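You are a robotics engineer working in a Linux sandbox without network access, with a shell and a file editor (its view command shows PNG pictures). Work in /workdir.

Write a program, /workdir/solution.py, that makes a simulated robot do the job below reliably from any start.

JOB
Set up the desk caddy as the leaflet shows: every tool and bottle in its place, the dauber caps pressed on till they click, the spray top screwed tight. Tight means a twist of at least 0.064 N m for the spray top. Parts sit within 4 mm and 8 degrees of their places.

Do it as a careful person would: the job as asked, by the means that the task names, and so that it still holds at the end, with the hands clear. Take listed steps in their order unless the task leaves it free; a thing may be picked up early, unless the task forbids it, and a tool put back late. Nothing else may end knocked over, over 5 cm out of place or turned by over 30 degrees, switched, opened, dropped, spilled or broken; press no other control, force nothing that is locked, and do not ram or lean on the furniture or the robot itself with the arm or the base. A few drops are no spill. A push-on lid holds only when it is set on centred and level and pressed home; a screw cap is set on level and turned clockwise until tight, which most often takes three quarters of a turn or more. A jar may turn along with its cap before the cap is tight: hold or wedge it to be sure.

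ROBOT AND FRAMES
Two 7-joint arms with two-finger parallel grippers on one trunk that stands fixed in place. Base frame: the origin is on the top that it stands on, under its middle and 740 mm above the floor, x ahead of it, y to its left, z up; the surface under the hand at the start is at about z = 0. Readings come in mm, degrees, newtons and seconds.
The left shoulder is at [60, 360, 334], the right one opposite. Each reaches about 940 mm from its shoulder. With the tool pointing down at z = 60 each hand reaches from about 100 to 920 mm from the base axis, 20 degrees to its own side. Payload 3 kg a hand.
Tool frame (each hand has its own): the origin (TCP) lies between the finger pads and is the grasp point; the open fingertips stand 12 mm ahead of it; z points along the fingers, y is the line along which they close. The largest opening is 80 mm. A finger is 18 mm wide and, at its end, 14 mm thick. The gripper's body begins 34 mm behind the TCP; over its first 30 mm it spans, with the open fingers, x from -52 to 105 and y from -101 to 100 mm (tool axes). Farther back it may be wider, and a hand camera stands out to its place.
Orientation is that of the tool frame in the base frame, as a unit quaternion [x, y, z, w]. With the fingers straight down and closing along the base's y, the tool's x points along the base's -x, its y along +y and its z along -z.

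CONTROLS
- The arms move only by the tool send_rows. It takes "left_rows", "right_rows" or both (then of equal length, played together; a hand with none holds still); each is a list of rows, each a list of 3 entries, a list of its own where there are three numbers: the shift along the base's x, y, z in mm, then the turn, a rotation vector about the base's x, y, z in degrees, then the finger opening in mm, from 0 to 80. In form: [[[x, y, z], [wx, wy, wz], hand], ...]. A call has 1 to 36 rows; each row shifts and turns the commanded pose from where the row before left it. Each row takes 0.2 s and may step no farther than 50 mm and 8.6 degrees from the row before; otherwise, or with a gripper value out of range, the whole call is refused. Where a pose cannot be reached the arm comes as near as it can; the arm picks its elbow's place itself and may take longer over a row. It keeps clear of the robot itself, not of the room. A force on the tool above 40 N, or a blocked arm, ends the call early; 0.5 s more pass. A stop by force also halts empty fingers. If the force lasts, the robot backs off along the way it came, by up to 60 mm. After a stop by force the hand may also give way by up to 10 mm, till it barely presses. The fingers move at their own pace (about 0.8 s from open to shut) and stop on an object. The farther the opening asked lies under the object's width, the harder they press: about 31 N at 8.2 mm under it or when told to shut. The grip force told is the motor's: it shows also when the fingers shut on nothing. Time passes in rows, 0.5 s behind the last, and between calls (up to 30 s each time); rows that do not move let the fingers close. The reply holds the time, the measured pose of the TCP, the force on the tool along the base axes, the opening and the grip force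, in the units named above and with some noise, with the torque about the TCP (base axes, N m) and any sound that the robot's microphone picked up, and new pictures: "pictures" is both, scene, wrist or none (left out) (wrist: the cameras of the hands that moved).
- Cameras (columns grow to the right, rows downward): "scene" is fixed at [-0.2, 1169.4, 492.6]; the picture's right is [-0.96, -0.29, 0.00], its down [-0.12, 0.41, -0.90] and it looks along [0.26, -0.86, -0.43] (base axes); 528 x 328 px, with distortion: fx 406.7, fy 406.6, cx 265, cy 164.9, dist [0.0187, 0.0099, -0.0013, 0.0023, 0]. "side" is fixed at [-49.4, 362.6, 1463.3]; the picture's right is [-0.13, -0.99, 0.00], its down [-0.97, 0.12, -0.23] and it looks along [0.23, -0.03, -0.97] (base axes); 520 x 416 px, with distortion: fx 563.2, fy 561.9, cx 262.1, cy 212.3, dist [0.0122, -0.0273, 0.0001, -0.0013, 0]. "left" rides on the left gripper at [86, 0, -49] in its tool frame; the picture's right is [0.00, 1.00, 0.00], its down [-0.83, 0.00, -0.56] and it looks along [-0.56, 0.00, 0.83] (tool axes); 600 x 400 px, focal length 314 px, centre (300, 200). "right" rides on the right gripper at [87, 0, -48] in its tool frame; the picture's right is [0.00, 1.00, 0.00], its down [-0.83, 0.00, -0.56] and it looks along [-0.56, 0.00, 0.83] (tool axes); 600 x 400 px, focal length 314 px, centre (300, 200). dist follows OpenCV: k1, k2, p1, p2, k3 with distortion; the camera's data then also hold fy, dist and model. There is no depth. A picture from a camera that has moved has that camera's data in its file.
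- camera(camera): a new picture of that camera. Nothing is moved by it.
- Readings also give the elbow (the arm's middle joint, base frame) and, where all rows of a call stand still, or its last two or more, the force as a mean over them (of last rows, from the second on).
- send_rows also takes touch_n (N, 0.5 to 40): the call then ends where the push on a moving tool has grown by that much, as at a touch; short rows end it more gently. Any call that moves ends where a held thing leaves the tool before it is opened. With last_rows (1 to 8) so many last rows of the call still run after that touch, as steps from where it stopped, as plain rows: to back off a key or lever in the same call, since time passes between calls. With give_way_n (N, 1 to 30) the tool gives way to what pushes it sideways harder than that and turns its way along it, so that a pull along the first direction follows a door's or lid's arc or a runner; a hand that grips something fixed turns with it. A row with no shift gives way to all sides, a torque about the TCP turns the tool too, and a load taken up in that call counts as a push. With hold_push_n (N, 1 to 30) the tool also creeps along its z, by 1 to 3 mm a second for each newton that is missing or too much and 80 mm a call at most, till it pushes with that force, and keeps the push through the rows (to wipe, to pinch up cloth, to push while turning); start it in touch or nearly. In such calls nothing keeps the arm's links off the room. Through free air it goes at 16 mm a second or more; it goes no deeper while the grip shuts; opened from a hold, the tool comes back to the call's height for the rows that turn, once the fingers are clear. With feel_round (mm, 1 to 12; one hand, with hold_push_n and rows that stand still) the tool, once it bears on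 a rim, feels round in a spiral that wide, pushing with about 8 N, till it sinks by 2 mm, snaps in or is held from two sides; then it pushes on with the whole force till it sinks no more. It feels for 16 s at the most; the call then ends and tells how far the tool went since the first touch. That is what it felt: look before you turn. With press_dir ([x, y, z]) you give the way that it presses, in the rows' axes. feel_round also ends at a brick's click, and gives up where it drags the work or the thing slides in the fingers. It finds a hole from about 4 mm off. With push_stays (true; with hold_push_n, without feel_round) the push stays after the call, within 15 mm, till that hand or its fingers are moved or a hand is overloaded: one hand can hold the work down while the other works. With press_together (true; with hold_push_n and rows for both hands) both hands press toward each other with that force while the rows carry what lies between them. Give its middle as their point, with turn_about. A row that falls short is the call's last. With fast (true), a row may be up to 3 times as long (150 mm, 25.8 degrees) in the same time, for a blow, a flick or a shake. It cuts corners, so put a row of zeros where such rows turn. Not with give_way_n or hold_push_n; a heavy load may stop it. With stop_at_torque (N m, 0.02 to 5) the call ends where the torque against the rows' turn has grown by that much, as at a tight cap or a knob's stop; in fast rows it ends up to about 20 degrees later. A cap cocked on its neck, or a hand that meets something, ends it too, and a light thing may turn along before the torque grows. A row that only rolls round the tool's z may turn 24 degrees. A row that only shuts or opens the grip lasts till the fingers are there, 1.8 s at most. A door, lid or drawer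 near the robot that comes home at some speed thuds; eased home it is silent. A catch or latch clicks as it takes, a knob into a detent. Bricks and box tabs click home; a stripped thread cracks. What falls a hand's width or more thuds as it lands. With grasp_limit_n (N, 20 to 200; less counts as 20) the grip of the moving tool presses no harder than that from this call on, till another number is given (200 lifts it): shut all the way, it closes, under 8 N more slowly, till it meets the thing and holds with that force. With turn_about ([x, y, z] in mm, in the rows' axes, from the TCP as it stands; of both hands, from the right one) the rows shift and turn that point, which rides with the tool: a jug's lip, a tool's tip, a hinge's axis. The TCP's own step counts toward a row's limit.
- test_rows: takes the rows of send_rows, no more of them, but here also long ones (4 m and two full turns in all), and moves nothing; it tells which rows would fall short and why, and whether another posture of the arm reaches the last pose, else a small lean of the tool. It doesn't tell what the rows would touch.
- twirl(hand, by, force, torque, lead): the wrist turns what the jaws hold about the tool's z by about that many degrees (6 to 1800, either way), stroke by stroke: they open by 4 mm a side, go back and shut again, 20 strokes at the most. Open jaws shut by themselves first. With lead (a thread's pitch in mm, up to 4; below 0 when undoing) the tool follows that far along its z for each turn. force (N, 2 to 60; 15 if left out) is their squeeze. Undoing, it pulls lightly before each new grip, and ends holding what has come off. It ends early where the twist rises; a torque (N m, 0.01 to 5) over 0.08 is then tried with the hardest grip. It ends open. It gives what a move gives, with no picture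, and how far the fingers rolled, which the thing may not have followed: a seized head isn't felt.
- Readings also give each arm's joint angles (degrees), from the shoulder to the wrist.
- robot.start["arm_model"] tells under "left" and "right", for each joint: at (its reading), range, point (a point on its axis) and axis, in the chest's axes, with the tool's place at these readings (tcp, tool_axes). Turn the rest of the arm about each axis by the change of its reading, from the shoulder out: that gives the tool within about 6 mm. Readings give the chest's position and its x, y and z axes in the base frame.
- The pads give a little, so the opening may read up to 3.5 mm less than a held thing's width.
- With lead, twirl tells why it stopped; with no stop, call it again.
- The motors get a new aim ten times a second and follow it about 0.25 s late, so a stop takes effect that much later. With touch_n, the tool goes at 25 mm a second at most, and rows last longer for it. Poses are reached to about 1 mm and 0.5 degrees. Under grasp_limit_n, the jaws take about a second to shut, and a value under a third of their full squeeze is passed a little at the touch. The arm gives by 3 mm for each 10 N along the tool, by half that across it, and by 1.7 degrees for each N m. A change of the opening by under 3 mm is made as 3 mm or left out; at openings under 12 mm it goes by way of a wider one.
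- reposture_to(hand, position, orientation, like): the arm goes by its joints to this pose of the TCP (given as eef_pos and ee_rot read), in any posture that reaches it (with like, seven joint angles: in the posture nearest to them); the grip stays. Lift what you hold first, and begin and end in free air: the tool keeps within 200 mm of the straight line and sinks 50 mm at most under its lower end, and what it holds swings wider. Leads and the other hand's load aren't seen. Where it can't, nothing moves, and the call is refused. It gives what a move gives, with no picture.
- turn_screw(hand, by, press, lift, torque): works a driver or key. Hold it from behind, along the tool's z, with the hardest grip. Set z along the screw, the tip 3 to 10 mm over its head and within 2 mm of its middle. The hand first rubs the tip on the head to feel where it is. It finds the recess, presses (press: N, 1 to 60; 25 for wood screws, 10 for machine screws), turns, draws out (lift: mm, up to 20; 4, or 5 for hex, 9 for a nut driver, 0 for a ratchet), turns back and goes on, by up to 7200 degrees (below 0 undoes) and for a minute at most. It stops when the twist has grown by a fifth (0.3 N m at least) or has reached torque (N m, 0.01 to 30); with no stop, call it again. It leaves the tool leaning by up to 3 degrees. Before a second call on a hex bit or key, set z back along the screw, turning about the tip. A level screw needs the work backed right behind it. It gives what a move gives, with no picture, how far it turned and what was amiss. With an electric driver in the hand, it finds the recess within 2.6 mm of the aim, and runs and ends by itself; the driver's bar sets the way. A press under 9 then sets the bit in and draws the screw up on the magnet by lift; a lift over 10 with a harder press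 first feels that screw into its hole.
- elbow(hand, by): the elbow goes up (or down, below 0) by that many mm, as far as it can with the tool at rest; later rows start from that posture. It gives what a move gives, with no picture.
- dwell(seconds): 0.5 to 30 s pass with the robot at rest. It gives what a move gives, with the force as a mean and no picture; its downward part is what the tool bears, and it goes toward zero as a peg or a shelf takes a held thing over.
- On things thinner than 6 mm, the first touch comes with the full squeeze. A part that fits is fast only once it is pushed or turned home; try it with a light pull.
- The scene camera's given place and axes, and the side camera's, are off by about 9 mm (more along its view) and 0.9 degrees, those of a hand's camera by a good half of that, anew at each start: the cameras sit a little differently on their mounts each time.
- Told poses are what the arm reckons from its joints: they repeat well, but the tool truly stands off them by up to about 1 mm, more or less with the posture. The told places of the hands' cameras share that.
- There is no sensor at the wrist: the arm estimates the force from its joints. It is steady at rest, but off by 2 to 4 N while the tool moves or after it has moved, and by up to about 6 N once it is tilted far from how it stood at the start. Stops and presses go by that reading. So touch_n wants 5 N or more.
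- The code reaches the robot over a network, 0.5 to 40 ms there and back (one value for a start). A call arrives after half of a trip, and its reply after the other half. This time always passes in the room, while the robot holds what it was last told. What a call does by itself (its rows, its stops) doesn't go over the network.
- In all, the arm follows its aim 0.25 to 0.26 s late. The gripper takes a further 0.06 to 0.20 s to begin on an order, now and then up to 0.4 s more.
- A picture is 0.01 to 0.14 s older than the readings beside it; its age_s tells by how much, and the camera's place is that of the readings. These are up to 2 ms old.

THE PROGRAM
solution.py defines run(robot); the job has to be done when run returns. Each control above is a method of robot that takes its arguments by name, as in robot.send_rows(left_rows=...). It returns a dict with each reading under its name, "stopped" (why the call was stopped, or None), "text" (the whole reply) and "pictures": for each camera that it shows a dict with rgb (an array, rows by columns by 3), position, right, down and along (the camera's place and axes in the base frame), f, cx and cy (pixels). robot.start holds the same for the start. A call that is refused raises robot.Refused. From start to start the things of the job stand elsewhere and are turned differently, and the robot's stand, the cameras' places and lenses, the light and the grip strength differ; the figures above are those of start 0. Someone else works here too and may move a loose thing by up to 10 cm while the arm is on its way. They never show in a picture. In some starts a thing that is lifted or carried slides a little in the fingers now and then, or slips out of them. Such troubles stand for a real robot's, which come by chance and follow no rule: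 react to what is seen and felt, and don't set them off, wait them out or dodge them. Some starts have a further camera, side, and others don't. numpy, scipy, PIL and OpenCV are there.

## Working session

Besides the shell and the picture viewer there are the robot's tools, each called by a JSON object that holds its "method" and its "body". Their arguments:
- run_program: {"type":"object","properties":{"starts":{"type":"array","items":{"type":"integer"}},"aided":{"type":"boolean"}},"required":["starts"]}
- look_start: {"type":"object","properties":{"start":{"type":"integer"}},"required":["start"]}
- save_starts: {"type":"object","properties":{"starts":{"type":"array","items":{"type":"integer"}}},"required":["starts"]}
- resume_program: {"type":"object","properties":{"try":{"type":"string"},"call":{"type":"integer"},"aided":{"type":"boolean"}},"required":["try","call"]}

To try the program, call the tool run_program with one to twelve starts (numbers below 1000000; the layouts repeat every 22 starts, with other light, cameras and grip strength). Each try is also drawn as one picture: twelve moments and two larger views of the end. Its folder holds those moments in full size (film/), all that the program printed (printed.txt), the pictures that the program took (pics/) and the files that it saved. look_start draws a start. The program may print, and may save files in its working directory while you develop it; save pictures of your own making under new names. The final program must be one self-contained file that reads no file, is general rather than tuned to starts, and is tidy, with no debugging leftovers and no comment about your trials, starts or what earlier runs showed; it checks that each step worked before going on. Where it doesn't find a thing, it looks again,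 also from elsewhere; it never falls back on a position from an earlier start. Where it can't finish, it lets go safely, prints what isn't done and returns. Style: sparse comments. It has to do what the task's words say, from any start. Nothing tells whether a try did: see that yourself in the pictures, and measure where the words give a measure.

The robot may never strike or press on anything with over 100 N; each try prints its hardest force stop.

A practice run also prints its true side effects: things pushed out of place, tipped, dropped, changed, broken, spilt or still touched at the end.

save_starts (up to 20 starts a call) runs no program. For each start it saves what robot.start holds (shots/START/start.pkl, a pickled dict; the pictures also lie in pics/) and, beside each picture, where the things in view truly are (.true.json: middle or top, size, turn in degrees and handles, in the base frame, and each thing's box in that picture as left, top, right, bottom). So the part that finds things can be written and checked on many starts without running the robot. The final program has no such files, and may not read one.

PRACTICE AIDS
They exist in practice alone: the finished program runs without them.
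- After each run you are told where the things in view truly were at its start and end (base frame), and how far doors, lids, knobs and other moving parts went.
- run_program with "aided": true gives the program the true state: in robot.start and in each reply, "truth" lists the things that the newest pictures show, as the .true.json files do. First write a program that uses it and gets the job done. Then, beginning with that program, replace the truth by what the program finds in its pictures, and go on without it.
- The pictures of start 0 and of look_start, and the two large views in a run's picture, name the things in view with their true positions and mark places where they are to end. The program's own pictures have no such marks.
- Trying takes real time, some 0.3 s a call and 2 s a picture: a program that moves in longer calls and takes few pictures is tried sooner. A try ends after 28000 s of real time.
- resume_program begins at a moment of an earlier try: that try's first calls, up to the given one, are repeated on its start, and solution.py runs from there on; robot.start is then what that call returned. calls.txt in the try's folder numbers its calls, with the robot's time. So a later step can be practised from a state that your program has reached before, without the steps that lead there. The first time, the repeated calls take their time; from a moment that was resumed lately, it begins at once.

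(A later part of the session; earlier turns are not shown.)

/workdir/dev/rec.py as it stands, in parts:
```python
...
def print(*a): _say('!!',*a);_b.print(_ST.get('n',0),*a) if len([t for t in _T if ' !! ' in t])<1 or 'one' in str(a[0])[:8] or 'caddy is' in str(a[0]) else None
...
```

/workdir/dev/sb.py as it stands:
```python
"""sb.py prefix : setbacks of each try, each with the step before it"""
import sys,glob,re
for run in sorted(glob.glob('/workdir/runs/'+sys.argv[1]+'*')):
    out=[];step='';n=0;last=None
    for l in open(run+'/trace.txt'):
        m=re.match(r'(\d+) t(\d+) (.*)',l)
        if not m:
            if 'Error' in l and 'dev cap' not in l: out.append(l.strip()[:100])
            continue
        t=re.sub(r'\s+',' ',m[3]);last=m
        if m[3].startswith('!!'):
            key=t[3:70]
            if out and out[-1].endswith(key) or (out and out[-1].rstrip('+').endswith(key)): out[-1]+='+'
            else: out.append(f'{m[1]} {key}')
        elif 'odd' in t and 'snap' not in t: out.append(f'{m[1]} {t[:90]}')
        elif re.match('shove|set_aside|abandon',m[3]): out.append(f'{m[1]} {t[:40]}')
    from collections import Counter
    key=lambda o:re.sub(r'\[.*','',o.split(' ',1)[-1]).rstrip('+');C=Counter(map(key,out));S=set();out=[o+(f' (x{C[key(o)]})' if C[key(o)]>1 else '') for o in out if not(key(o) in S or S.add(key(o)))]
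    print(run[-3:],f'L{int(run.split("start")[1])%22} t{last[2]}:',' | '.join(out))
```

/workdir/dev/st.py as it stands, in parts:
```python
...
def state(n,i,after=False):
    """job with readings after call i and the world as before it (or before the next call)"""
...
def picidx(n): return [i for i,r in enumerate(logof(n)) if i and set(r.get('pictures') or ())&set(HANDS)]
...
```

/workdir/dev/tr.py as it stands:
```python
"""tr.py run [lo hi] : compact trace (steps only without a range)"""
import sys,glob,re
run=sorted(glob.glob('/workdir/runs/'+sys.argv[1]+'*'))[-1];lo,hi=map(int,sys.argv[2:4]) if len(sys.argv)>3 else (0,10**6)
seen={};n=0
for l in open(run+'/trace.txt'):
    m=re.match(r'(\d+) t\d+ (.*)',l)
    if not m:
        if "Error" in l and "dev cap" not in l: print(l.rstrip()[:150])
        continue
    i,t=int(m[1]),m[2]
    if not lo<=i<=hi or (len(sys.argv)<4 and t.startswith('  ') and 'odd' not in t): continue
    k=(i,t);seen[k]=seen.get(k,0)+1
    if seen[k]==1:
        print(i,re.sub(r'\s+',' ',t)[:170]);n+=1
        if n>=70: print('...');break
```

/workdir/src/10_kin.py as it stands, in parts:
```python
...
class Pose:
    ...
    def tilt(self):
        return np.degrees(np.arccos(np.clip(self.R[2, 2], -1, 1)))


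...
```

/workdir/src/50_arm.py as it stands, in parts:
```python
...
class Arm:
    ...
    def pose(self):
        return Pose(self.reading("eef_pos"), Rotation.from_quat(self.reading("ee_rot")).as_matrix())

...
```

{"method": "run_program", "body": {"starts": [410,440,450,451,452,453,454,455,456,457,458,459]}}

```text
start 410: the program ran to its end; ended at 1560 s after 910 calls; force stops 0; side effects: none; picture: runs/048_start410/film.png
truly, at the start (base frame, mm): desk caddy middle [313.0, 327.0, 15.0], turned -89.0 degrees; spotted cup middle [520.0, 654.0, 39.0], turned -123.0 degrees; dome brush middle [424.0, 39.0, 28.0], turned -85.0 degrees; caddy divider middle [441.0, 180.0, 44.0], turned -99.0 degrees; pocket ruler middle [254.0, 640.0, 16.0], turned 171.0 degrees; paper creaser middle [343.0, 635.0, 17.0], turned 171.0 degrees; black dauber middle [506.0, -19.0, 39.0], turned 178.0 degrees; teal dauber middle [454.0, 388.0, 39.0], turned 74.0 degrees; pink dauber middle [224.0, 23.0, 39.0], turned 102.0 degrees; spritz bottle middle [86.0, 136.0, 40.0], turned -17.0 degrees; mini mister middle [269.0, -43.0, 41.0], turned 163.0 degrees; stamp scrubber middle [180.0, 208.0, 31.0], turned 60.0 degrees; mop brush middle [209.0, 640.0, 20.0], turned 170.0 degrees; glue pen middle [301.0, 646.0, 20.0], turned 171.0 degrees; detail brush middle [386.0, 620.0, 19.0], turned 171.0 degrees; dauber cap middle [214.0, 130.0, 10.0], turned 2.0 degrees
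truly, at the end (base frame, mm): desk caddy middle [314.0, 328.0, 15.0], turned -89.0 degrees; spotted cup middle [348.0, 433.0, 45.0], turned -88.0 degrees; dome brush middle [269.0, 436.0, 34.0], turned -129.0 degrees; caddy divider middle [314.0, 348.0, 46.0], turned -179.0 degrees; pocket ruler middle [253.0, 380.0, 81.0], turned -89.0 degrees; paper creaser middle [289.0, 380.0, 71.0], turned -89.0 degrees; black dauber middle [356.0, 314.0, 45.0], turned -90.0 degrees; teal dauber middle [357.0, 263.0, 45.0], turned 80.0 degrees; pink dauber middle [357.0, 214.0, 45.0], turned 58.0 degrees; spritz bottle middle [275.0, 312.0, 46.0], turned 105.0 degrees; mini mister middle [274.0, 262.0, 47.0], turned 13.0 degrees; stamp scrubber middle [276.0, 212.0, 37.0], turned 32.0 degrees; mop brush middle [362.0, 413.0, 94.0], turned 40.0 degrees; glue pen middle [335.0, 411.0, 73.0], turned 94.0 degrees; detail brush middle [348.0, 436.0, 85.0], turned 148.0 degrees; dauber cap middle [356.0, 314.0, 80.0], turned 0.0 degrees
910 The caddy is set up.

start 440: the program ran to its end; ended at 1830 s after 1053 calls; force stops 1, the hardest at 40 N; side effects: none; picture: runs/048_start440/film.png
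truly, at the start (base frame, mm): desk caddy middle [320.0, 344.0, 15.0], turned -91.0 degrees; spotted cup middle [456.0, 462.0, 39.0], turned -85.0 degrees; dome brush middle [184.0, 210.0, 28.0], turned -17.0 degrees; caddy divider middle [444.0, 296.0, 44.0], turned -86.0 degrees; pocket ruler middle [256.0, 636.0, 16.0], turned 176.0 degrees; paper creaser middle [345.0, 639.0, 17.0], turned 176.0 degrees; black dauber middle [443.0, -27.0, 39.0], turned 28.0 degrees; teal dauber middle [500.0, 126.0, 39.0], turned -143.0 degrees; pink dauber middle [519.0, 32.0, 39.0], turned -134.0 degrees; spritz bottle middle [530.0, -115.0, 40.0], turned -2.0 degrees; mini mister middle [437.0, 168.0, 41.0], turned -65.0 degrees; stamp scrubber middle [340.0, 137.0, 31.0], turned 5.0 degrees; mop brush middle [211.0, 632.0, 20.0], turned 176.0 degrees; glue pen middle [302.0, 646.0, 20.0], turned 176.0 degrees; detail brush middle [389.0, 629.0, 19.0], turned 176.0 degrees; dauber cap middle [159.0, 444.0, 10.0], turned 11.0 degrees
truly, at the end (base frame, mm): desk caddy middle [321.0, 347.0, 15.0], turned -91.0 degrees; spotted cup middle [360.0, 450.0, 45.0], turned -92.0 degrees; dome brush middle [281.0, 455.0, 34.0], turned 147.0 degrees; caddy divider middle [321.0, 367.0, 46.0], turned 179.0 degrees; pocket ruler middle [262.0, 400.0, 81.0], turned -92.0 degrees; paper creaser middle [298.0, 399.0, 71.0], turned -91.0 degrees; black dauber middle [363.0, 331.0, 45.0], turned 101.0 degrees; teal dauber middle [362.0, 279.0, 45.0], turned 129.0 degrees; pink dauber middle [361.0, 231.0, 45.0], turned 165.0 degrees; spritz bottle middle [281.0, 331.0, 46.0], turned 124.0 degrees; mini mister middle [280.0, 281.0, 47.0], turned -20.0 degrees; stamp scrubber middle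 [279.0, 231.0, 37.0], turned 3.0 degrees; mop brush middle [373.0, 429.0, 94.0], turned 76.0 degrees; glue pen middle [347.0, 430.0, 73.0], turned 90.0 degrees; detail brush middle [360.0, 453.0, 85.0], turned 125.0 degrees; dauber cap middle [361.0, 231.0, 80.0], turned 26.0 degrees
1053 The caddy is set up.

start 450: the program ran to its end; ended at 1810 s after 1089 calls; force stops 1, the hardest at 40 N; side effects: none; picture: runs/048_start450/film.png
truly, at the start (base frame, mm): desk caddy middle [253.0, 280.0, 15.0], turned -90.0 degrees; spotted cup middle [395.0, 358.0, 39.0], turned -67.0 degrees; dome brush middle [21.0, 97.0, 28.0], turned -47.0 degrees; caddy divider middle [371.0, 220.0, 44.0], turned -88.0 degrees; pocket ruler middle [214.0, 558.0, 16.0], turned -154.0 degrees; paper creaser middle [289.0, 606.0, 17.0], turned -154.0 degrees; black dauber middle [234.0, -87.0, 39.0], turned 2.0 degrees; teal dauber middle [375.0, -45.0, 39.0], turned 100.0 degrees; pink dauber middle [122.0, 228.0, 39.0], turned -27.0 degrees; spritz bottle middle [195.0, -23.0, 40.0], turned -86.0 degrees; mini mister middle [376.0, 10.0, 41.0], turned -153.0 degrees; stamp scrubber middle [134.0, 152.0, 31.0], turned -41.0 degrees; mop brush middle [177.0, 532.0, 20.0], turned -154.0 degrees; glue pen middle [249.0, 591.0, 20.0], turned -154.0 degrees; detail brush middle [333.0, 619.0, 19.0], turned -154.0 degrees; dauber cap middle [278.0, 94.0, 10.0], turned -6.0 degrees
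truly, at the end (base frame, mm): desk caddy middle [254.0, 281.0, 15.0], turned -91.0 degrees; spotted cup middle [290.0, 386.0, 45.0], turned -89.0 degrees; dome brush middle [212.0, 389.0, 34.0], turned -32.0 degrees; caddy divider middle [254.0, 302.0, 46.0], turned 0.0 degrees; pocket ruler middle [197.0, 334.0, 81.0], turned -91.0 degrees; paper creaser middle [231.0, 334.0, 71.0], turned -91.0 degrees; black dauber middle [296.0, 266.0, 45.0], turned -178.0 degrees; teal dauber middle [296.0, 214.0, 45.0], turned 100.0 degrees; pink dauber middle [295.0, 164.0, 45.0], turned -72.0 degrees; spritz bottle middle [214.0, 266.0, 46.0], turned -140.0 degrees; mini mister middle [214.0, 217.0, 47.0], turned 86.0 degrees; stamp scrubber middle [212.0, 166.0, 37.0], turned -101.0 degrees; mop brush middle [303.0, 365.0, 94.0], turned -53.0 degrees; glue pen middle [278.0, 365.0, 73.0], turned 93.0 degrees; detail brush middle [290.0, 389.0, 85.0], turned 128.0 degrees; dauber cap middle [296.0, 214.0, 80.0], turned -6.0 degrees
1089 The caddy is set up.

start 451: the program ran to its end; ended at 1303 s after 744 calls; force stops 0; side effects: none; picture: runs/048_start451/film.png
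truly, at the start (base frame, mm): desk caddy middle [308.0, 30.0, 15.0], turned -90.0 degrees; spotted cup middle [454.0, 118.0, 39.0], turned 69.0 degrees; dome brush middle [485.0, -305.0, 28.0], turned -151.0 degrees; caddy divider middle [506.0, -48.0, 44.0], turned -92.0 degrees; pocket ruler middle [246.0, 336.0, 16.0], turned -161.0 degrees; paper creaser middle [325.0, 375.0, 17.0], turned -161.0 degrees; black dauber middle [375.0, -278.0, 39.0], turned -172.0 degrees; teal dauber middle [291.0, -194.0, 39.0], turned 74.0 degrees; pink dauber middle [472.0, -216.0, 39.0], turned -163.0 degrees; spritz bottle middle [235.0, -285.0, 40.0], turned -125.0 degrees; mini mister middle [434.0, -138.0, 41.0], turned 97.0 degrees; stamp scrubber middle [108.0, -27.0, 31.0], turned 167.0 degrees; mop brush middle [206.0, 314.0, 20.0], turned -161.0 degrees; glue pen middle [284.0, 364.0, 20.0], turned -161.0 degrees; detail brush middle [371.0, 383.0, 19.0], turned -161.0 degrees; dauber cap middle [190.0, -117.0, 10.0], turned -179.0 degrees
truly, at the end (base frame, mm): desk caddy middle [309.0, 29.0, 15.0], turned -90.0 degrees; spotted cup middle [345.0, 134.0, 45.0], turned -90.0 degrees; dome brush middle [265.0, 138.0, 34.0], turned 86.0 degrees; caddy divider middle [309.0, 49.0, 46.0], turned 0.0 degrees; pocket ruler middle [249.0, 81.0, 81.0], turned -90.0 degrees; paper creaser middle [284.0, 81.0, 71.0], turned -90.0 degrees; black dauber middle [351.0, 13.0, 45.0], turned -65.0 degrees; teal dauber middle [352.0, -36.0, 45.0], turned 81.0 degrees; pink dauber middle [351.0, -87.0, 45.0], turned -148.0 degrees; spritz bottle middle [269.0, 14.0, 46.0], turned 15.0 degrees; mini mister middle [269.0, -37.0, 47.0], turned 97.0 degrees; stamp scrubber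 middle [270.0, -87.0, 37.0], turned 47.0 degrees; mop brush middle [359.0, 115.0, 94.0], turned 94.0 degrees; glue pen middle [332.0, 113.0, 73.0], turned 119.0 degrees; detail brush middle [345.0, 137.0, 85.0], turned 129.0 degrees; dauber cap middle [351.0, 13.0, 80.0], turned 135.0 degrees
744 The caddy is set up.

start 452: the program ran to its end; ended at 1372 s after 755 calls; force stops 0; side effects: none; picture: runs/048_start452/film.png
truly, at the start (base frame, mm): desk caddy middle [299.0, 87.0, 15.0], turned -89.0 degrees; spotted cup middle [433.0, 179.0, 39.0], turned -72.0 degrees; dome brush middle [559.0, -195.0, 28.0], turned 40.0 degrees; caddy divider middle [466.0, -48.0, 44.0], turned -109.0 degrees; pocket ruler middle [321.0, 372.0, 16.0], turned -165.0 degrees; paper creaser middle [403.0, 404.0, 17.0], turned -165.0 degrees; black dauber middle [460.0, -248.0, 39.0], turned -45.0 degrees; teal dauber middle [112.0, -99.0, 39.0], turned 107.0 degrees; pink dauber middle [205.0, -235.0, 39.0], turned 154.0 degrees; spritz bottle middle [381.0, -109.0, 40.0], turned -45.0 degrees; mini mister middle [318.0, -98.0, 41.0], turned 46.0 degrees; stamp scrubber middle [83.0, -38.0, 31.0], turned 33.0 degrees; mop brush middle [279.0, 354.0, 20.0], turned -165.0 degrees; glue pen middle [361.0, 397.0, 20.0], turned -165.0 degrees; detail brush middle [449.0, 408.0, 19.0], turned -165.0 degrees; dauber cap middle [122.0, -167.0, 10.0], turned 93.0 degrees
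truly, at the end (base frame, mm): desk caddy middle [300.0, 86.0, 15.0], turned -90.0 degrees; spotted cup middle [336.0, 191.0, 45.0], turned -89.0 degrees; dome brush middle [255.0, 193.0, 34.0], turned 11.0 degrees; caddy divider middle [299.0, 106.0, 46.0], turned -180.0 degrees; pocket ruler middle [239.0, 138.0, 81.0], turned -89.0 degrees; paper creaser middle [275.0, 137.0, 71.0], turned -90.0 degrees; black dauber middle [342.0, 70.0, 45.0], turned 1.0 degrees; teal dauber middle [343.0, 21.0, 45.0], turned 141.0 degrees; pink dauber middle [343.0, -30.0, 45.0], turned 60.0 degrees; spritz bottle middle [260.0, 70.0, 46.0], turned -90.0 degrees; mini mister middle [261.0, 19.0, 47.0], turned 116.0 degrees; stamp scrubber middle [261.0, -30.0, 37.0], turned -41.0 degrees; mop brush middle [350.0, 171.0, 94.0], turned 103.0 degrees; glue pen middle [324.0, 172.0, 73.0], turned 65.0 degrees; detail brush middle [336.0, 195.0, 85.0], turned 131.0 degrees; dauber cap middle [342.0, 70.0, 80.0], turned 94.0 degrees
755 The caddy is set up.

start 453: the program ran to its end; ended at 1464 s after 883 calls; force stops 0; side effects: none; picture: runs/048_start453/film.png
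truly, at the start (base frame, mm): desk caddy middle [318.0, 7.0, 15.0], turned -90.0 degrees; spotted cup middle [599.0, 285.0, 39.0], turned 18.0 degrees; dome brush middle [473.0, 55.0, 28.0], turned 83.0 degrees; caddy divider middle [475.0, -72.0, 44.0], turned -100.0 degrees; pocket ruler middle [273.0, 303.0, 16.0], turned -175.0 degrees; paper creaser middle [360.0, 320.0, 17.0], turned -175.0 degrees; black dauber middle [64.0, -179.0, 39.0], turned -101.0 degrees; teal dauber middle [252.0, -226.0, 39.0], turned 177.0 degrees; pink dauber middle [455.0, -351.0, 39.0], turned -116.0 degrees; spritz bottle middle [360.0, -344.0, 40.0], turned 90.0 degrees; mini mister middle [165.0, -274.0, 41.0], turned -179.0 degrees; stamp scrubber middle [540.0, -326.0, 31.0], turned 28.0 degrees; mop brush middle [228.0, 292.0, 20.0], turned -175.0 degrees; glue pen middle [317.0, 320.0, 20.0], turned -175.0 degrees; detail brush middle [405.0, 316.0, 19.0], turned -175.0 degrees; dauber cap middle [391.0, -183.0, 10.0], turned -164.0 degrees
truly, at the end (base frame, mm): desk caddy middle [318.0, 6.0, 15.0], turned -90.0 degrees; spotted cup middle [354.0, 109.0, 45.0], turned -91.0 degrees; dome brush middle [275.0, 113.0, 34.0], turned -66.0 degrees; caddy divider middle [318.0, 25.0, 46.0], turned -180.0 degrees; pocket ruler middle [258.0, 58.0, 81.0], turned -90.0 degrees; paper creaser middle [293.0, 58.0, 71.0], turned -90.0 degrees; black dauber middle [359.0, -11.0, 45.0], turned 64.0 degrees; teal dauber middle [362.0, -60.0, 45.0], turned 178.0 degrees; pink dauber middle [361.0, -111.0, 45.0], turned 109.0 degrees; spritz bottle middle [278.0, -10.0, 46.0], turned -177.0 degrees; mini mister middle [279.0, -61.0, 47.0], turned 1.0 degrees; stamp scrubber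 middle [279.0, -111.0, 37.0], turned 148.0 degrees; mop brush middle [367.0, 89.0, 94.0], turned 52.0 degrees; glue pen middle [341.0, 89.0, 73.0], turned 90.0 degrees; detail brush middle [355.0, 111.0, 85.0], turned 127.0 degrees; dauber cap middle [361.0, -111.0, 80.0], turned -163.0 degrees
883 The caddy is set up.

start 454: the program ran to its end; ended at 1693 s after 1031 calls; force stops 0; side effects: none; picture: runs/048_start454/film.png
truly, at the start (base frame, mm): desk caddy middle [313.0, 327.0, 15.0], turned -89.0 degrees; spotted cup middle [520.0, 654.0, 39.0], turned -123.0 degrees; dome brush middle [424.0, 39.0, 28.0], turned -85.0 degrees; caddy divider middle [441.0, 180.0, 44.0], turned -99.0 degrees; pocket ruler middle [254.0, 640.0, 16.0], turned 171.0 degrees; paper creaser middle [343.0, 635.0, 17.0], turned 171.0 degrees; black dauber middle [506.0, -19.0, 39.0], turned 178.0 degrees; teal dauber middle [454.0, 388.0, 39.0], turned 74.0 degrees; pink dauber middle [224.0, 23.0, 39.0], turned 102.0 degrees; spritz bottle middle [86.0, 136.0, 40.0], turned -17.0 degrees; mini mister middle [269.0, -43.0, 41.0], turned 163.0 degrees; stamp scrubber middle [180.0, 208.0, 31.0], turned 60.0 degrees; mop brush middle [209.0, 640.0, 20.0], turned 170.0 degrees; glue pen middle [301.0, 646.0, 20.0], turned 171.0 degrees; detail brush middle [386.0, 620.0, 19.0], turned 171.0 degrees; dauber cap middle [214.0, 130.0, 10.0], turned 2.0 degrees
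truly, at the end (base frame, mm): desk caddy middle [313.0, 331.0, 15.0], turned -90.0 degrees; spotted cup middle [349.0, 435.0, 45.0], turned -89.0 degrees; dome brush middle [269.0, 440.0, 34.0], turned 126.0 degrees; caddy divider middle [313.0, 351.0, 46.0], turned -180.0 degrees; pocket ruler middle [254.0, 383.0, 81.0], turned -90.0 degrees; paper creaser middle [289.0, 383.0, 71.0], turned -90.0 degrees; black dauber middle [355.0, 316.0, 45.0], turned -95.0 degrees; teal dauber middle [354.0, 266.0, 45.0], turned 99.0 degrees; pink dauber middle [356.0, 214.0, 45.0], turned 156.0 degrees; spritz bottle middle [272.0, 315.0, 46.0], turned 158.0 degrees; mini mister middle [273.0, 266.0, 47.0], turned 26.0 degrees; stamp scrubber middle [272.0, 215.0, 37.0], turned 16.0 degrees; mop brush middle [362.0, 415.0, 94.0], turned 77.0 degrees; glue pen middle [337.0, 415.0, 73.0], turned 150.0 degrees; detail brush middle [349.0, 438.0, 85.0], turned 132.0 degrees; dauber cap middle [356.0, 214.0, 80.0], turned 3.0 degrees
1031 The caddy is set up.

start 455: the program ran to its end; ended at 1602 s after 869 calls; force stops 0; side effects: none; picture: runs/048_start455/film.png
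truly, at the start (base frame, mm): desk caddy middle [335.0, 204.0, 15.0], turned -94.0 degrees; spotted cup middle [482.0, 309.0, 39.0], turned -99.0 degrees; dome brush middle [416.0, -75.0, 28.0], turned -156.0 degrees; caddy divider middle [480.0, 153.0, 44.0], turned -92.0 degrees; pocket ruler middle [335.0, 500.0, 16.0], turned 178.0 degrees; paper creaser middle [424.0, 507.0, 17.0], turned 178.0 degrees; black dauber middle [338.0, -122.0, 39.0], turned -174.0 degrees; teal dauber middle [457.0, 3.0, 39.0], turned -179.0 degrees; pink dauber middle [298.0, -28.0, 39.0], turned 141.0 degrees; spritz bottle middle [552.0, -205.0, 40.0], turned 177.0 degrees; mini mister middle [476.0, -151.0, 41.0], turned 69.0 degrees; stamp scrubber middle [80.0, 113.0, 31.0], turned -108.0 degrees; mop brush middle [290.0, 494.0, 20.0], turned 178.0 degrees; glue pen middle [381.0, 512.0, 20.0], turned 178.0 degrees; detail brush middle [469.0, 498.0, 19.0], turned 178.0 degrees; dauber cap middle [160.0, 273.0, 10.0], turned -59.0 degrees
truly, at the end (base frame, mm): desk caddy middle [336.0, 206.0, 15.0], turned -94.0 degrees; spotted cup middle [380.0, 308.0, 45.0], turned -93.0 degrees; dome brush middle [300.0, 318.0, 34.0], turned 66.0 degrees; caddy divider middle [337.0, 225.0, 46.0], turned 176.0 degrees; pocket ruler middle [281.0, 262.0, 81.0], turned -94.0 degrees; paper creaser middle [316.0, 259.0, 71.0], turned -94.0 degrees; black dauber middle [378.0, 187.0, 45.0], turned -39.0 degrees; teal dauber middle [374.0, 136.0, 45.0], turned -175.0 degrees; pink dauber middle [370.0, 88.0, 45.0], turned 144.0 degrees; spritz bottle middle [295.0, 192.0, 46.0], turned -82.0 degrees; mini mister middle [292.0, 143.0, 47.0], turned 65.0 degrees; stamp scrubber middle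 [289.0, 93.0, 37.0], turned 83.0 degrees; mop brush middle [392.0, 287.0, 94.0], turned 74.0 degrees; glue pen middle [366.0, 288.0, 73.0], turned 149.0 degrees; detail brush middle [380.0, 311.0, 85.0], turned 144.0 degrees; dauber cap middle [378.0, 187.0, 80.0], turned -64.0 degrees
869 The caddy is set up.

start 456: the program ran to its end; ended at 1445 s after 854 calls; force stops 0; side effects: none; picture: runs/048_start456/film.png
truly, at the start (base frame, mm): desk caddy middle [209.0, 118.0, 15.0], turned -173.0 degrees; spotted cup middle [439.0, 200.0, 39.0], turned -57.0 degrees; dome brush middle [453.0, -67.0, 28.0], turned 112.0 degrees; caddy divider middle [440.0, 56.0, 44.0], turned -78.0 degrees; pocket ruler middle [327.0, 431.0, 16.0], turned 166.0 degrees; paper creaser middle [415.0, 419.0, 17.0], turned 166.0 degrees; black dauber middle [549.0, -231.0, 39.0], turned -169.0 degrees; teal dauber middle [164.0, -62.0, 39.0], turned 118.0 degrees; pink dauber middle [180.0, -232.0, 39.0], turned 155.0 degrees; spritz bottle middle [492.0, -157.0, 40.0], turned -2.0 degrees; mini mister middle [326.0, -20.0, 41.0], turned 111.0 degrees; stamp scrubber middle [305.0, -119.0, 31.0], turned 42.0 degrees; mop brush middle [282.0, 435.0, 20.0], turned 166.0 degrees; glue pen middle [374.0, 433.0, 20.0], turned 166.0 degrees; detail brush middle [457.0, 401.0, 19.0], turned 166.0 degrees; dauber cap middle [243.0, -138.0, 10.0], turned -54.0 degrees
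truly, at the end (base frame, mm): desk caddy middle [209.0, 119.0, 15.0], turned -173.0 degrees; spotted cup middle [316.0, 97.0, 45.0], turned -171.0 degrees; dome brush middle [311.0, 176.0, 34.0], turned -75.0 degrees; caddy divider middle [229.0, 122.0, 46.0], turned 97.0 degrees; pocket ruler middle [253.0, 185.0, 81.0], turned -173.0 degrees; paper creaser middle [258.0, 149.0, 71.0], turned -173.0 degrees; black dauber middle [198.0, 75.0, 45.0], turned -114.0 degrees; teal dauber middle [149.0, 70.0, 45.0], turned 169.0 degrees; pink dauber middle [99.0, 62.0, 45.0], turned 75.0 degrees; spritz bottle middle [189.0, 156.0, 46.0], turned 108.0 degrees; mini mister middle [138.0, 151.0, 47.0], turned -21.0 degrees; stamp scrubber middle [89.0, 144.0, 37.0], turned 94.0 degrees; mop brush middle [298.0, 80.0, 94.0], turned 11.0 degrees; glue pen middle [294.0, 106.0, 73.0], turned 109.0 degrees; detail brush middle [318.0, 97.0, 85.0], turned 31.0 degrees; dauber cap middle [149.0, 70.0, 80.0], turned 0.0 degrees
854 The caddy is set up.

start 457: the program ran to its end; ended at 1696 s after 1013 calls; force stops 0; side effects: none; picture: runs/048_start457/film.png
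truly, at the start (base frame, mm): desk caddy middle [308.0, 330.0, 15.0], turned -90.0 degrees; spotted cup middle [444.0, 444.0, 39.0], turned -73.0 degrees; dome brush middle [138.0, 132.0, 28.0], turned -6.0 degrees; caddy divider middle [429.0, 259.0, 44.0], turned -87.0 degrees; pocket ruler middle [180.0, 658.0, 16.0], turned 150.0 degrees; paper creaser middle [262.0, 624.0, 17.0], turned 150.0 degrees; black dauber middle [318.0, 127.0, 39.0], turned -56.0 degrees; teal dauber middle [171.0, 202.0, 39.0], turned -159.0 degrees; pink dauber middle [201.0, -16.0, 39.0], turned 158.0 degrees; spritz bottle middle [85.0, -13.0, 40.0], turned -100.0 degrees; mini mister middle [259.0, 47.0, 41.0], turned -68.0 degrees; stamp scrubber middle [224.0, -78.0, 31.0], turned -161.0 degrees; mop brush middle [138.0, 675.0, 20.0], turned 150.0 degrees; glue pen middle [227.0, 648.0, 20.0], turned 150.0 degrees; detail brush middle [298.0, 595.0, 19.0], turned 150.0 degrees; dauber cap middle [181.0, 276.0, 10.0], turned -30.0 degrees
truly, at the end (base frame, mm): desk caddy middle [309.0, 332.0, 15.0], turned -90.0 degrees; spotted cup middle [345.0, 436.0, 45.0], turned -91.0 degrees; dome brush middle [266.0, 440.0, 34.0], turned 174.0 degrees; caddy divider middle [308.0, 352.0, 46.0], turned 0.0 degrees; pocket ruler middle [249.0, 384.0, 81.0], turned -90.0 degrees; paper creaser middle [285.0, 383.0, 71.0], turned -90.0 degrees; black dauber middle [351.0, 316.0, 45.0], turned 17.0 degrees; teal dauber middle [351.0, 266.0, 45.0], turned 171.0 degrees; pink dauber middle [351.0, 216.0, 45.0], turned 158.0 degrees; spritz bottle middle [268.0, 316.0, 46.0], turned -123.0 degrees; mini mister middle [269.0, 266.0, 47.0], turned 22.0 degrees; stamp scrubber middle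 [269.0, 215.0, 37.0], turned -12.0 degrees; mop brush middle [358.0, 415.0, 94.0], turned 75.0 degrees; glue pen middle [332.0, 416.0, 73.0], turned 164.0 degrees; detail brush middle [345.0, 438.0, 85.0], turned 145.0 degrees; dauber cap middle [351.0, 216.0, 80.0], turned -45.0 degrees
1013 The caddy is set up.

start 458: the program ran to its end; ended at 1639 s after 965 calls; force stops 0; side effects: none; picture: runs/048_start458/film.png
truly, at the start (base frame, mm): desk caddy middle [304.0, 313.0, 15.0], turned -87.0 degrees; spotted cup middle [539.0, 633.0, 39.0], turned -136.0 degrees; dome brush middle [539.0, 26.0, 28.0], turned 30.0 degrees; caddy divider middle [451.0, 279.0, 44.0], turned -92.0 degrees; pocket ruler middle [234.0, 579.0, 16.0], turned 170.0 degrees; paper creaser middle [323.0, 574.0, 17.0], turned 170.0 degrees; black dauber middle [388.0, 45.0, 39.0], turned 94.0 degrees; teal dauber middle [122.0, 118.0, 39.0], turned 105.0 degrees; pink dauber middle [321.0, 79.0, 39.0], turned -37.0 degrees; spritz bottle middle [257.0, 34.0, 40.0], turned 39.0 degrees; mini mister middle [537.0, -53.0, 41.0], turned -94.0 degrees; stamp scrubber middle [331.0, -51.0, 31.0], turned 176.0 degrees; mop brush middle [189.0, 580.0, 20.0], turned 170.0 degrees; glue pen middle [281.0, 585.0, 20.0], turned 170.0 degrees; detail brush middle [366.0, 559.0, 19.0], turned 170.0 degrees; dauber cap middle [454.0, 119.0, 10.0], turned -12.0 degrees
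truly, at the end (base frame, mm): desk caddy middle [306.0, 316.0, 15.0], turned -86.0 degrees; spotted cup middle [337.0, 420.0, 45.0], turned -89.0 degrees; dome brush middle [256.0, 421.0, 34.0], turned 169.0 degrees; caddy divider middle [306.0, 336.0, 46.0], turned 4.0 degrees; pocket ruler middle [246.0, 364.0, 81.0], turned -86.0 degrees; paper creaser middle [279.0, 367.0, 71.0], turned -86.0 degrees; black dauber middle [350.0, 303.0, 45.0], turned 62.0 degrees; teal dauber middle [353.0, 253.0, 45.0], turned 109.0 degrees; pink dauber middle [356.0, 203.0, 45.0], turned -32.0 degrees; spritz bottle middle [268.0, 297.0, 46.0], turned 23.0 degrees; mini mister middle [270.0, 248.0, 47.0], turned -89.0 degrees; stamp scrubber middle [274.0, 198.0, 37.0], turned -32.0 degrees; mop brush middle [350.0, 399.0, 94.0], turned -78.0 degrees; glue pen middle [325.0, 399.0, 73.0], turned 93.0 degrees; detail brush middle [336.0, 422.0, 85.0], turned 99.0 degrees; dauber cap middle [350.0, 303.0, 80.0], turned 50.0 degrees
965 The caddy is set up.

start 459: the program ran to its end; ended at 1780 s after 978 calls; force stops 0; side effects: none; picture: runs/048_start459/film.png
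truly, at the start (base frame, mm): desk caddy middle [316.0, 442.0, 15.0], turned -85.0 degrees; spotted cup middle [471.0, 539.0, 39.0], turned 3.0 degrees; dome brush middle [489.0, 221.0, 28.0], turned -89.0 degrees; caddy divider middle [459.0, 385.0, 44.0], turned -92.0 degrees; pocket ruler middle [225.0, 726.0, 16.0], turned 171.0 degrees; paper creaser middle [313.0, 723.0, 17.0], turned 171.0 degrees; black dauber middle [272.0, 61.0, 39.0], turned 46.0 degrees; teal dauber middle [325.0, 140.0, 39.0], turned 111.0 degrees; pink dauber middle [436.0, 129.0, 39.0], turned 134.0 degrees; spritz bottle middle [288.0, 252.0, 40.0], turned 27.0 degrees; mini mister middle [610.0, 157.0, 41.0], turned -51.0 degrees; stamp scrubber middle [639.0, 269.0, 31.0], turned -1.0 degrees; mop brush middle [179.0, 725.0, 20.0], turned 171.0 degrees; glue pen middle [271.0, 733.0, 20.0], turned 171.0 degrees; detail brush middle [357.0, 708.0, 19.0], turned 171.0 degrees; dauber cap middle [160.0, 243.0, 10.0], turned -12.0 degrees
truly, at the end (base frame, mm): desk caddy middle [316.0, 442.0, 15.0], turned -85.0 degrees; spotted cup middle [343.0, 548.0, 45.0], turned -88.0 degrees; dome brush middle [678.0, 254.0, 26.0], turned -95.0 degrees; caddy divider middle [314.0, 462.0, 46.0], turned 5.0 degrees; pocket ruler middle [252.0, 489.0, 81.0], turned -87.0 degrees; paper creaser middle [288.0, 491.0, 71.0], turned -86.0 degrees; black dauber middle [359.0, 430.0, 45.0], turned 68.0 degrees; teal dauber middle [363.0, 380.0, 45.0], turned 160.0 degrees; pink dauber middle [367.0, 331.0, 45.0], turned 153.0 degrees; spritz bottle middle [277.0, 422.0, 46.0], turned 42.0 degrees; mini mister middle [282.0, 372.0, 47.0], turned 43.0 degrees; stamp scrubber middle [285.0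, 322.0, 37.0], turned 34.0 degrees; mop brush middle [357.0, 527.0, 94.0], turned 73.0 degrees; glue pen middle [332.0, 526.0, 73.0], turned -178.0 degrees; detail brush middle [343.0, 550.0, 85.0], turned 149.0 degrees; dauber cap middle [367.0, 331.0, 80.0], turned -20.0 degrees
978 Not done: dome brush
```

```bash
cd /workdir
python dev/sb.py 048 2>&1 | cut -c1-330; python dev/tr.py 048_start459 | grep -n -i "dome" | head -30
```

```text
410 L14 t1560: 68 set_aside spray top | 910 The caddy is set up.
440 L0 t1830: 60 set_aside third cap | 894 ruler: the right hand finds no way there+ | 1053 The caddy is set up.
450 L10 t1810: 182 first cap: it isn't where it was | 295 third cap: it won't go in | 1089 The caddy is set up.
451 L11 t1303: 744 The caddy is set up.
452 L12 t1372: 281 mister: it slipped out of the right hand | 755 The caddy is set up.
453 L13 t1464: 524 dome brush: it isn't where it was | 883 The caddy is set up.
454 L14 t1692: 68 set_aside spray top | 80 spray top: it isn't where it was | 217 pink dauber: it slipped out of the right hand | 278 first cap: it isn't where it was | 335 second cap: it won't go in | 1031 The caddy is set up.
455 L15 t1602: 199 second cap: it won't go in+ | 246 third cap: it won't go in | 350  odd {'heard': 'thud'} | 350 spray top: it slipped out of the right hand | 361 spray top: it isn't where it was | 869 The caddy is set up.
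456 L16 t1445: 288 mister: it slipped out of the right hand | 854 The caddy is set up.
457 L17 t1696: 64 set_aside spray top | 1013 The caddy is set up.
458 L18 t1639: 67 set_aside spray top | 146 black dauber: it won't go in+ | 167 black dauber: it has shifted in the fingers | 965 The caddy is set up.
459 L19 t1780: 60 set_aside spray top | 211 first cap: it won't go in | 637 dome brush: it slipped out of the left hand | 645 dome brush: no hand gets at it+ (x2) | 648 cup: it isn't where it was | 978 Not done: dome brush
39:610 take dome brush left s38 b0 y0 c4.5 at [488.4 221. 0. ] y-0.0 t0
40:635 insert dome brush left s38 b-0 y45 c4.5
41:637 !! dome brush: it slipped out of the left hand
42:639 seek dome brush
43:645 !! dome brush: no hand gets at it
66:950 !! dome brush: no hand gets at it
68:964 !! dome brush: no hand gets at it
70:978 !! Not done: dome brush
```

```bash
cd /workdir && python dev/tr.py 048_start459 625 650 | cut -c1-200; cd dev; python - <<'EOF'
from st import *
np.set_printoptions(precision=0,suppress=True)
j=state('048_start459',645,True);W=j.world
print('wall',W.wall,'leaflet',W['leaflet'].pose(W['leaflet'].shape.corners).min(0),W['leaflet'].pose(W['leaflet'].shape.corners).max(0))
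for t in W.things.values():
    if t.pose is not None and t.host is None: print(t.name,t.centre,round(t.pose.tilt()),t.pose.R[:,2].round(2).tolist())
print([i for i in picidx('048_start459') if 630<i<650])
EOF
python sv.py 2 1 048_start459:636-645
```

```text
630  travel left [488. 222. 76.] c0.0 q[16, 14, 2, 147, -2, 19, 64]
631  sight dome brush [0.4 0.6 0. ] -0.0 0.41
631  find dome brush [488.7 221.6 0. ] y-0.0 t0 0.56
631  find dome brush [518.9 216.4 16.9] y-108.6 t72 0.46
631  find dome brush [426.4 298.3 30. ] y-0.0 t0 0.11
631  find dome brush [448.8 307.5 46.9] y-79.3 t72 0.07
631  find dome brush [423.5 319.2 20. ] y0.0 t0 0.11
631  find dome brush [445.1 322.3 36.9] y-8.6 t72 0.13
631  find dome brush [428.9 326.4 14. ] y-0.0 t0 0.07
631  find dome brush [423.3 348.9 30.9] y3.2 t72 0.08
631  find dome brush [420.2 340.1 6. ] y0.0 t0 0.10
631  find dome brush [432.9 336.5 22.9] y-2.2 t72 0.12
633  feel False left [-0.2 -0.4 0.1] F[ 1. -1. -1.]
635  hold [-0.1 0. 0.1] [-0. 0.1 -0. ] like 0.86 own w 50.2 
635 insert dome brush left s38 b-0 y45 c4.5
637 !! dome brush: it slipped out of the left hand
639 seek dome brush
641  travel left [488. 243. 188.] c0.7 q[12, 3, -4, 136, 24, 58, 37]
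644  travel left [415. 139. 217.] c4.2 q[19, -12, 14, 152, -2, 40, 83]
645  find dome brush [673.9 250.5 0. ] y-0.0 t0 0.51
645  find dome brush [660.4 274.5 16.9] y28.7 t72 0.43
645  find dome brush None 0.00
645  find dome brush [446.2 352.9 36.9] y-19.8 t72 0.12
645  find dome brush [450.6 333.9 30.9] y-28.3 t72 0.11
645  find dome brush [452.8 320.8 6. ] y-0.0 t0 0.13
645  find dome brush [451.6 403.5 22.9] y-106.2 t72 0.12
645  seek [673.9 250.5 0. ] y-0.0 t0
645 !! dome brush: no hand gets at it
645 take cup left s62 b0 y0 c2.4 at [483.3 539.4 -0. ] y2.5 t0
647  travel left [484. 540. 98.] c0.0 q[-5, 12, -17, 145, 9, 23, -27]
648  sight cup [-0.6 1.7 -0. ] -0.3 0.01
648  find cup [480.8 598.1 -0. ] y-2.8 t0 0.48
648  find cup [491.2 612.3 29.4] y140.9 t90 0.32
648  find cup [485.7 616.9 29.4] y-50.1 t90 0.23
648  find cup None 0.00
648 !! cup: it isn't where it was
649 seek cup
wall 701.0221149822722 leaflet [540. 318.   0.] [701. 741. 261.]
caddy [315. 441.  15.] 0 [0.0, -0.0, 1.0]
leaflet [621. 529. 130.] 30 [0.5, 0.01, 0.87]
rack [271. 728.  10.] 0 [0.0, 0.0, 1.0]
holder [459. 385.  10.] 0 [0.0, 0.0, 1.0]
dome brush [674. 251.  28.] 0 [0.0, 0.0, 1.0]
cup [483. 539.  39.] 0 [-0.0, -0.0, 1.0]
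[631, 635, 642, 645, 648]
```

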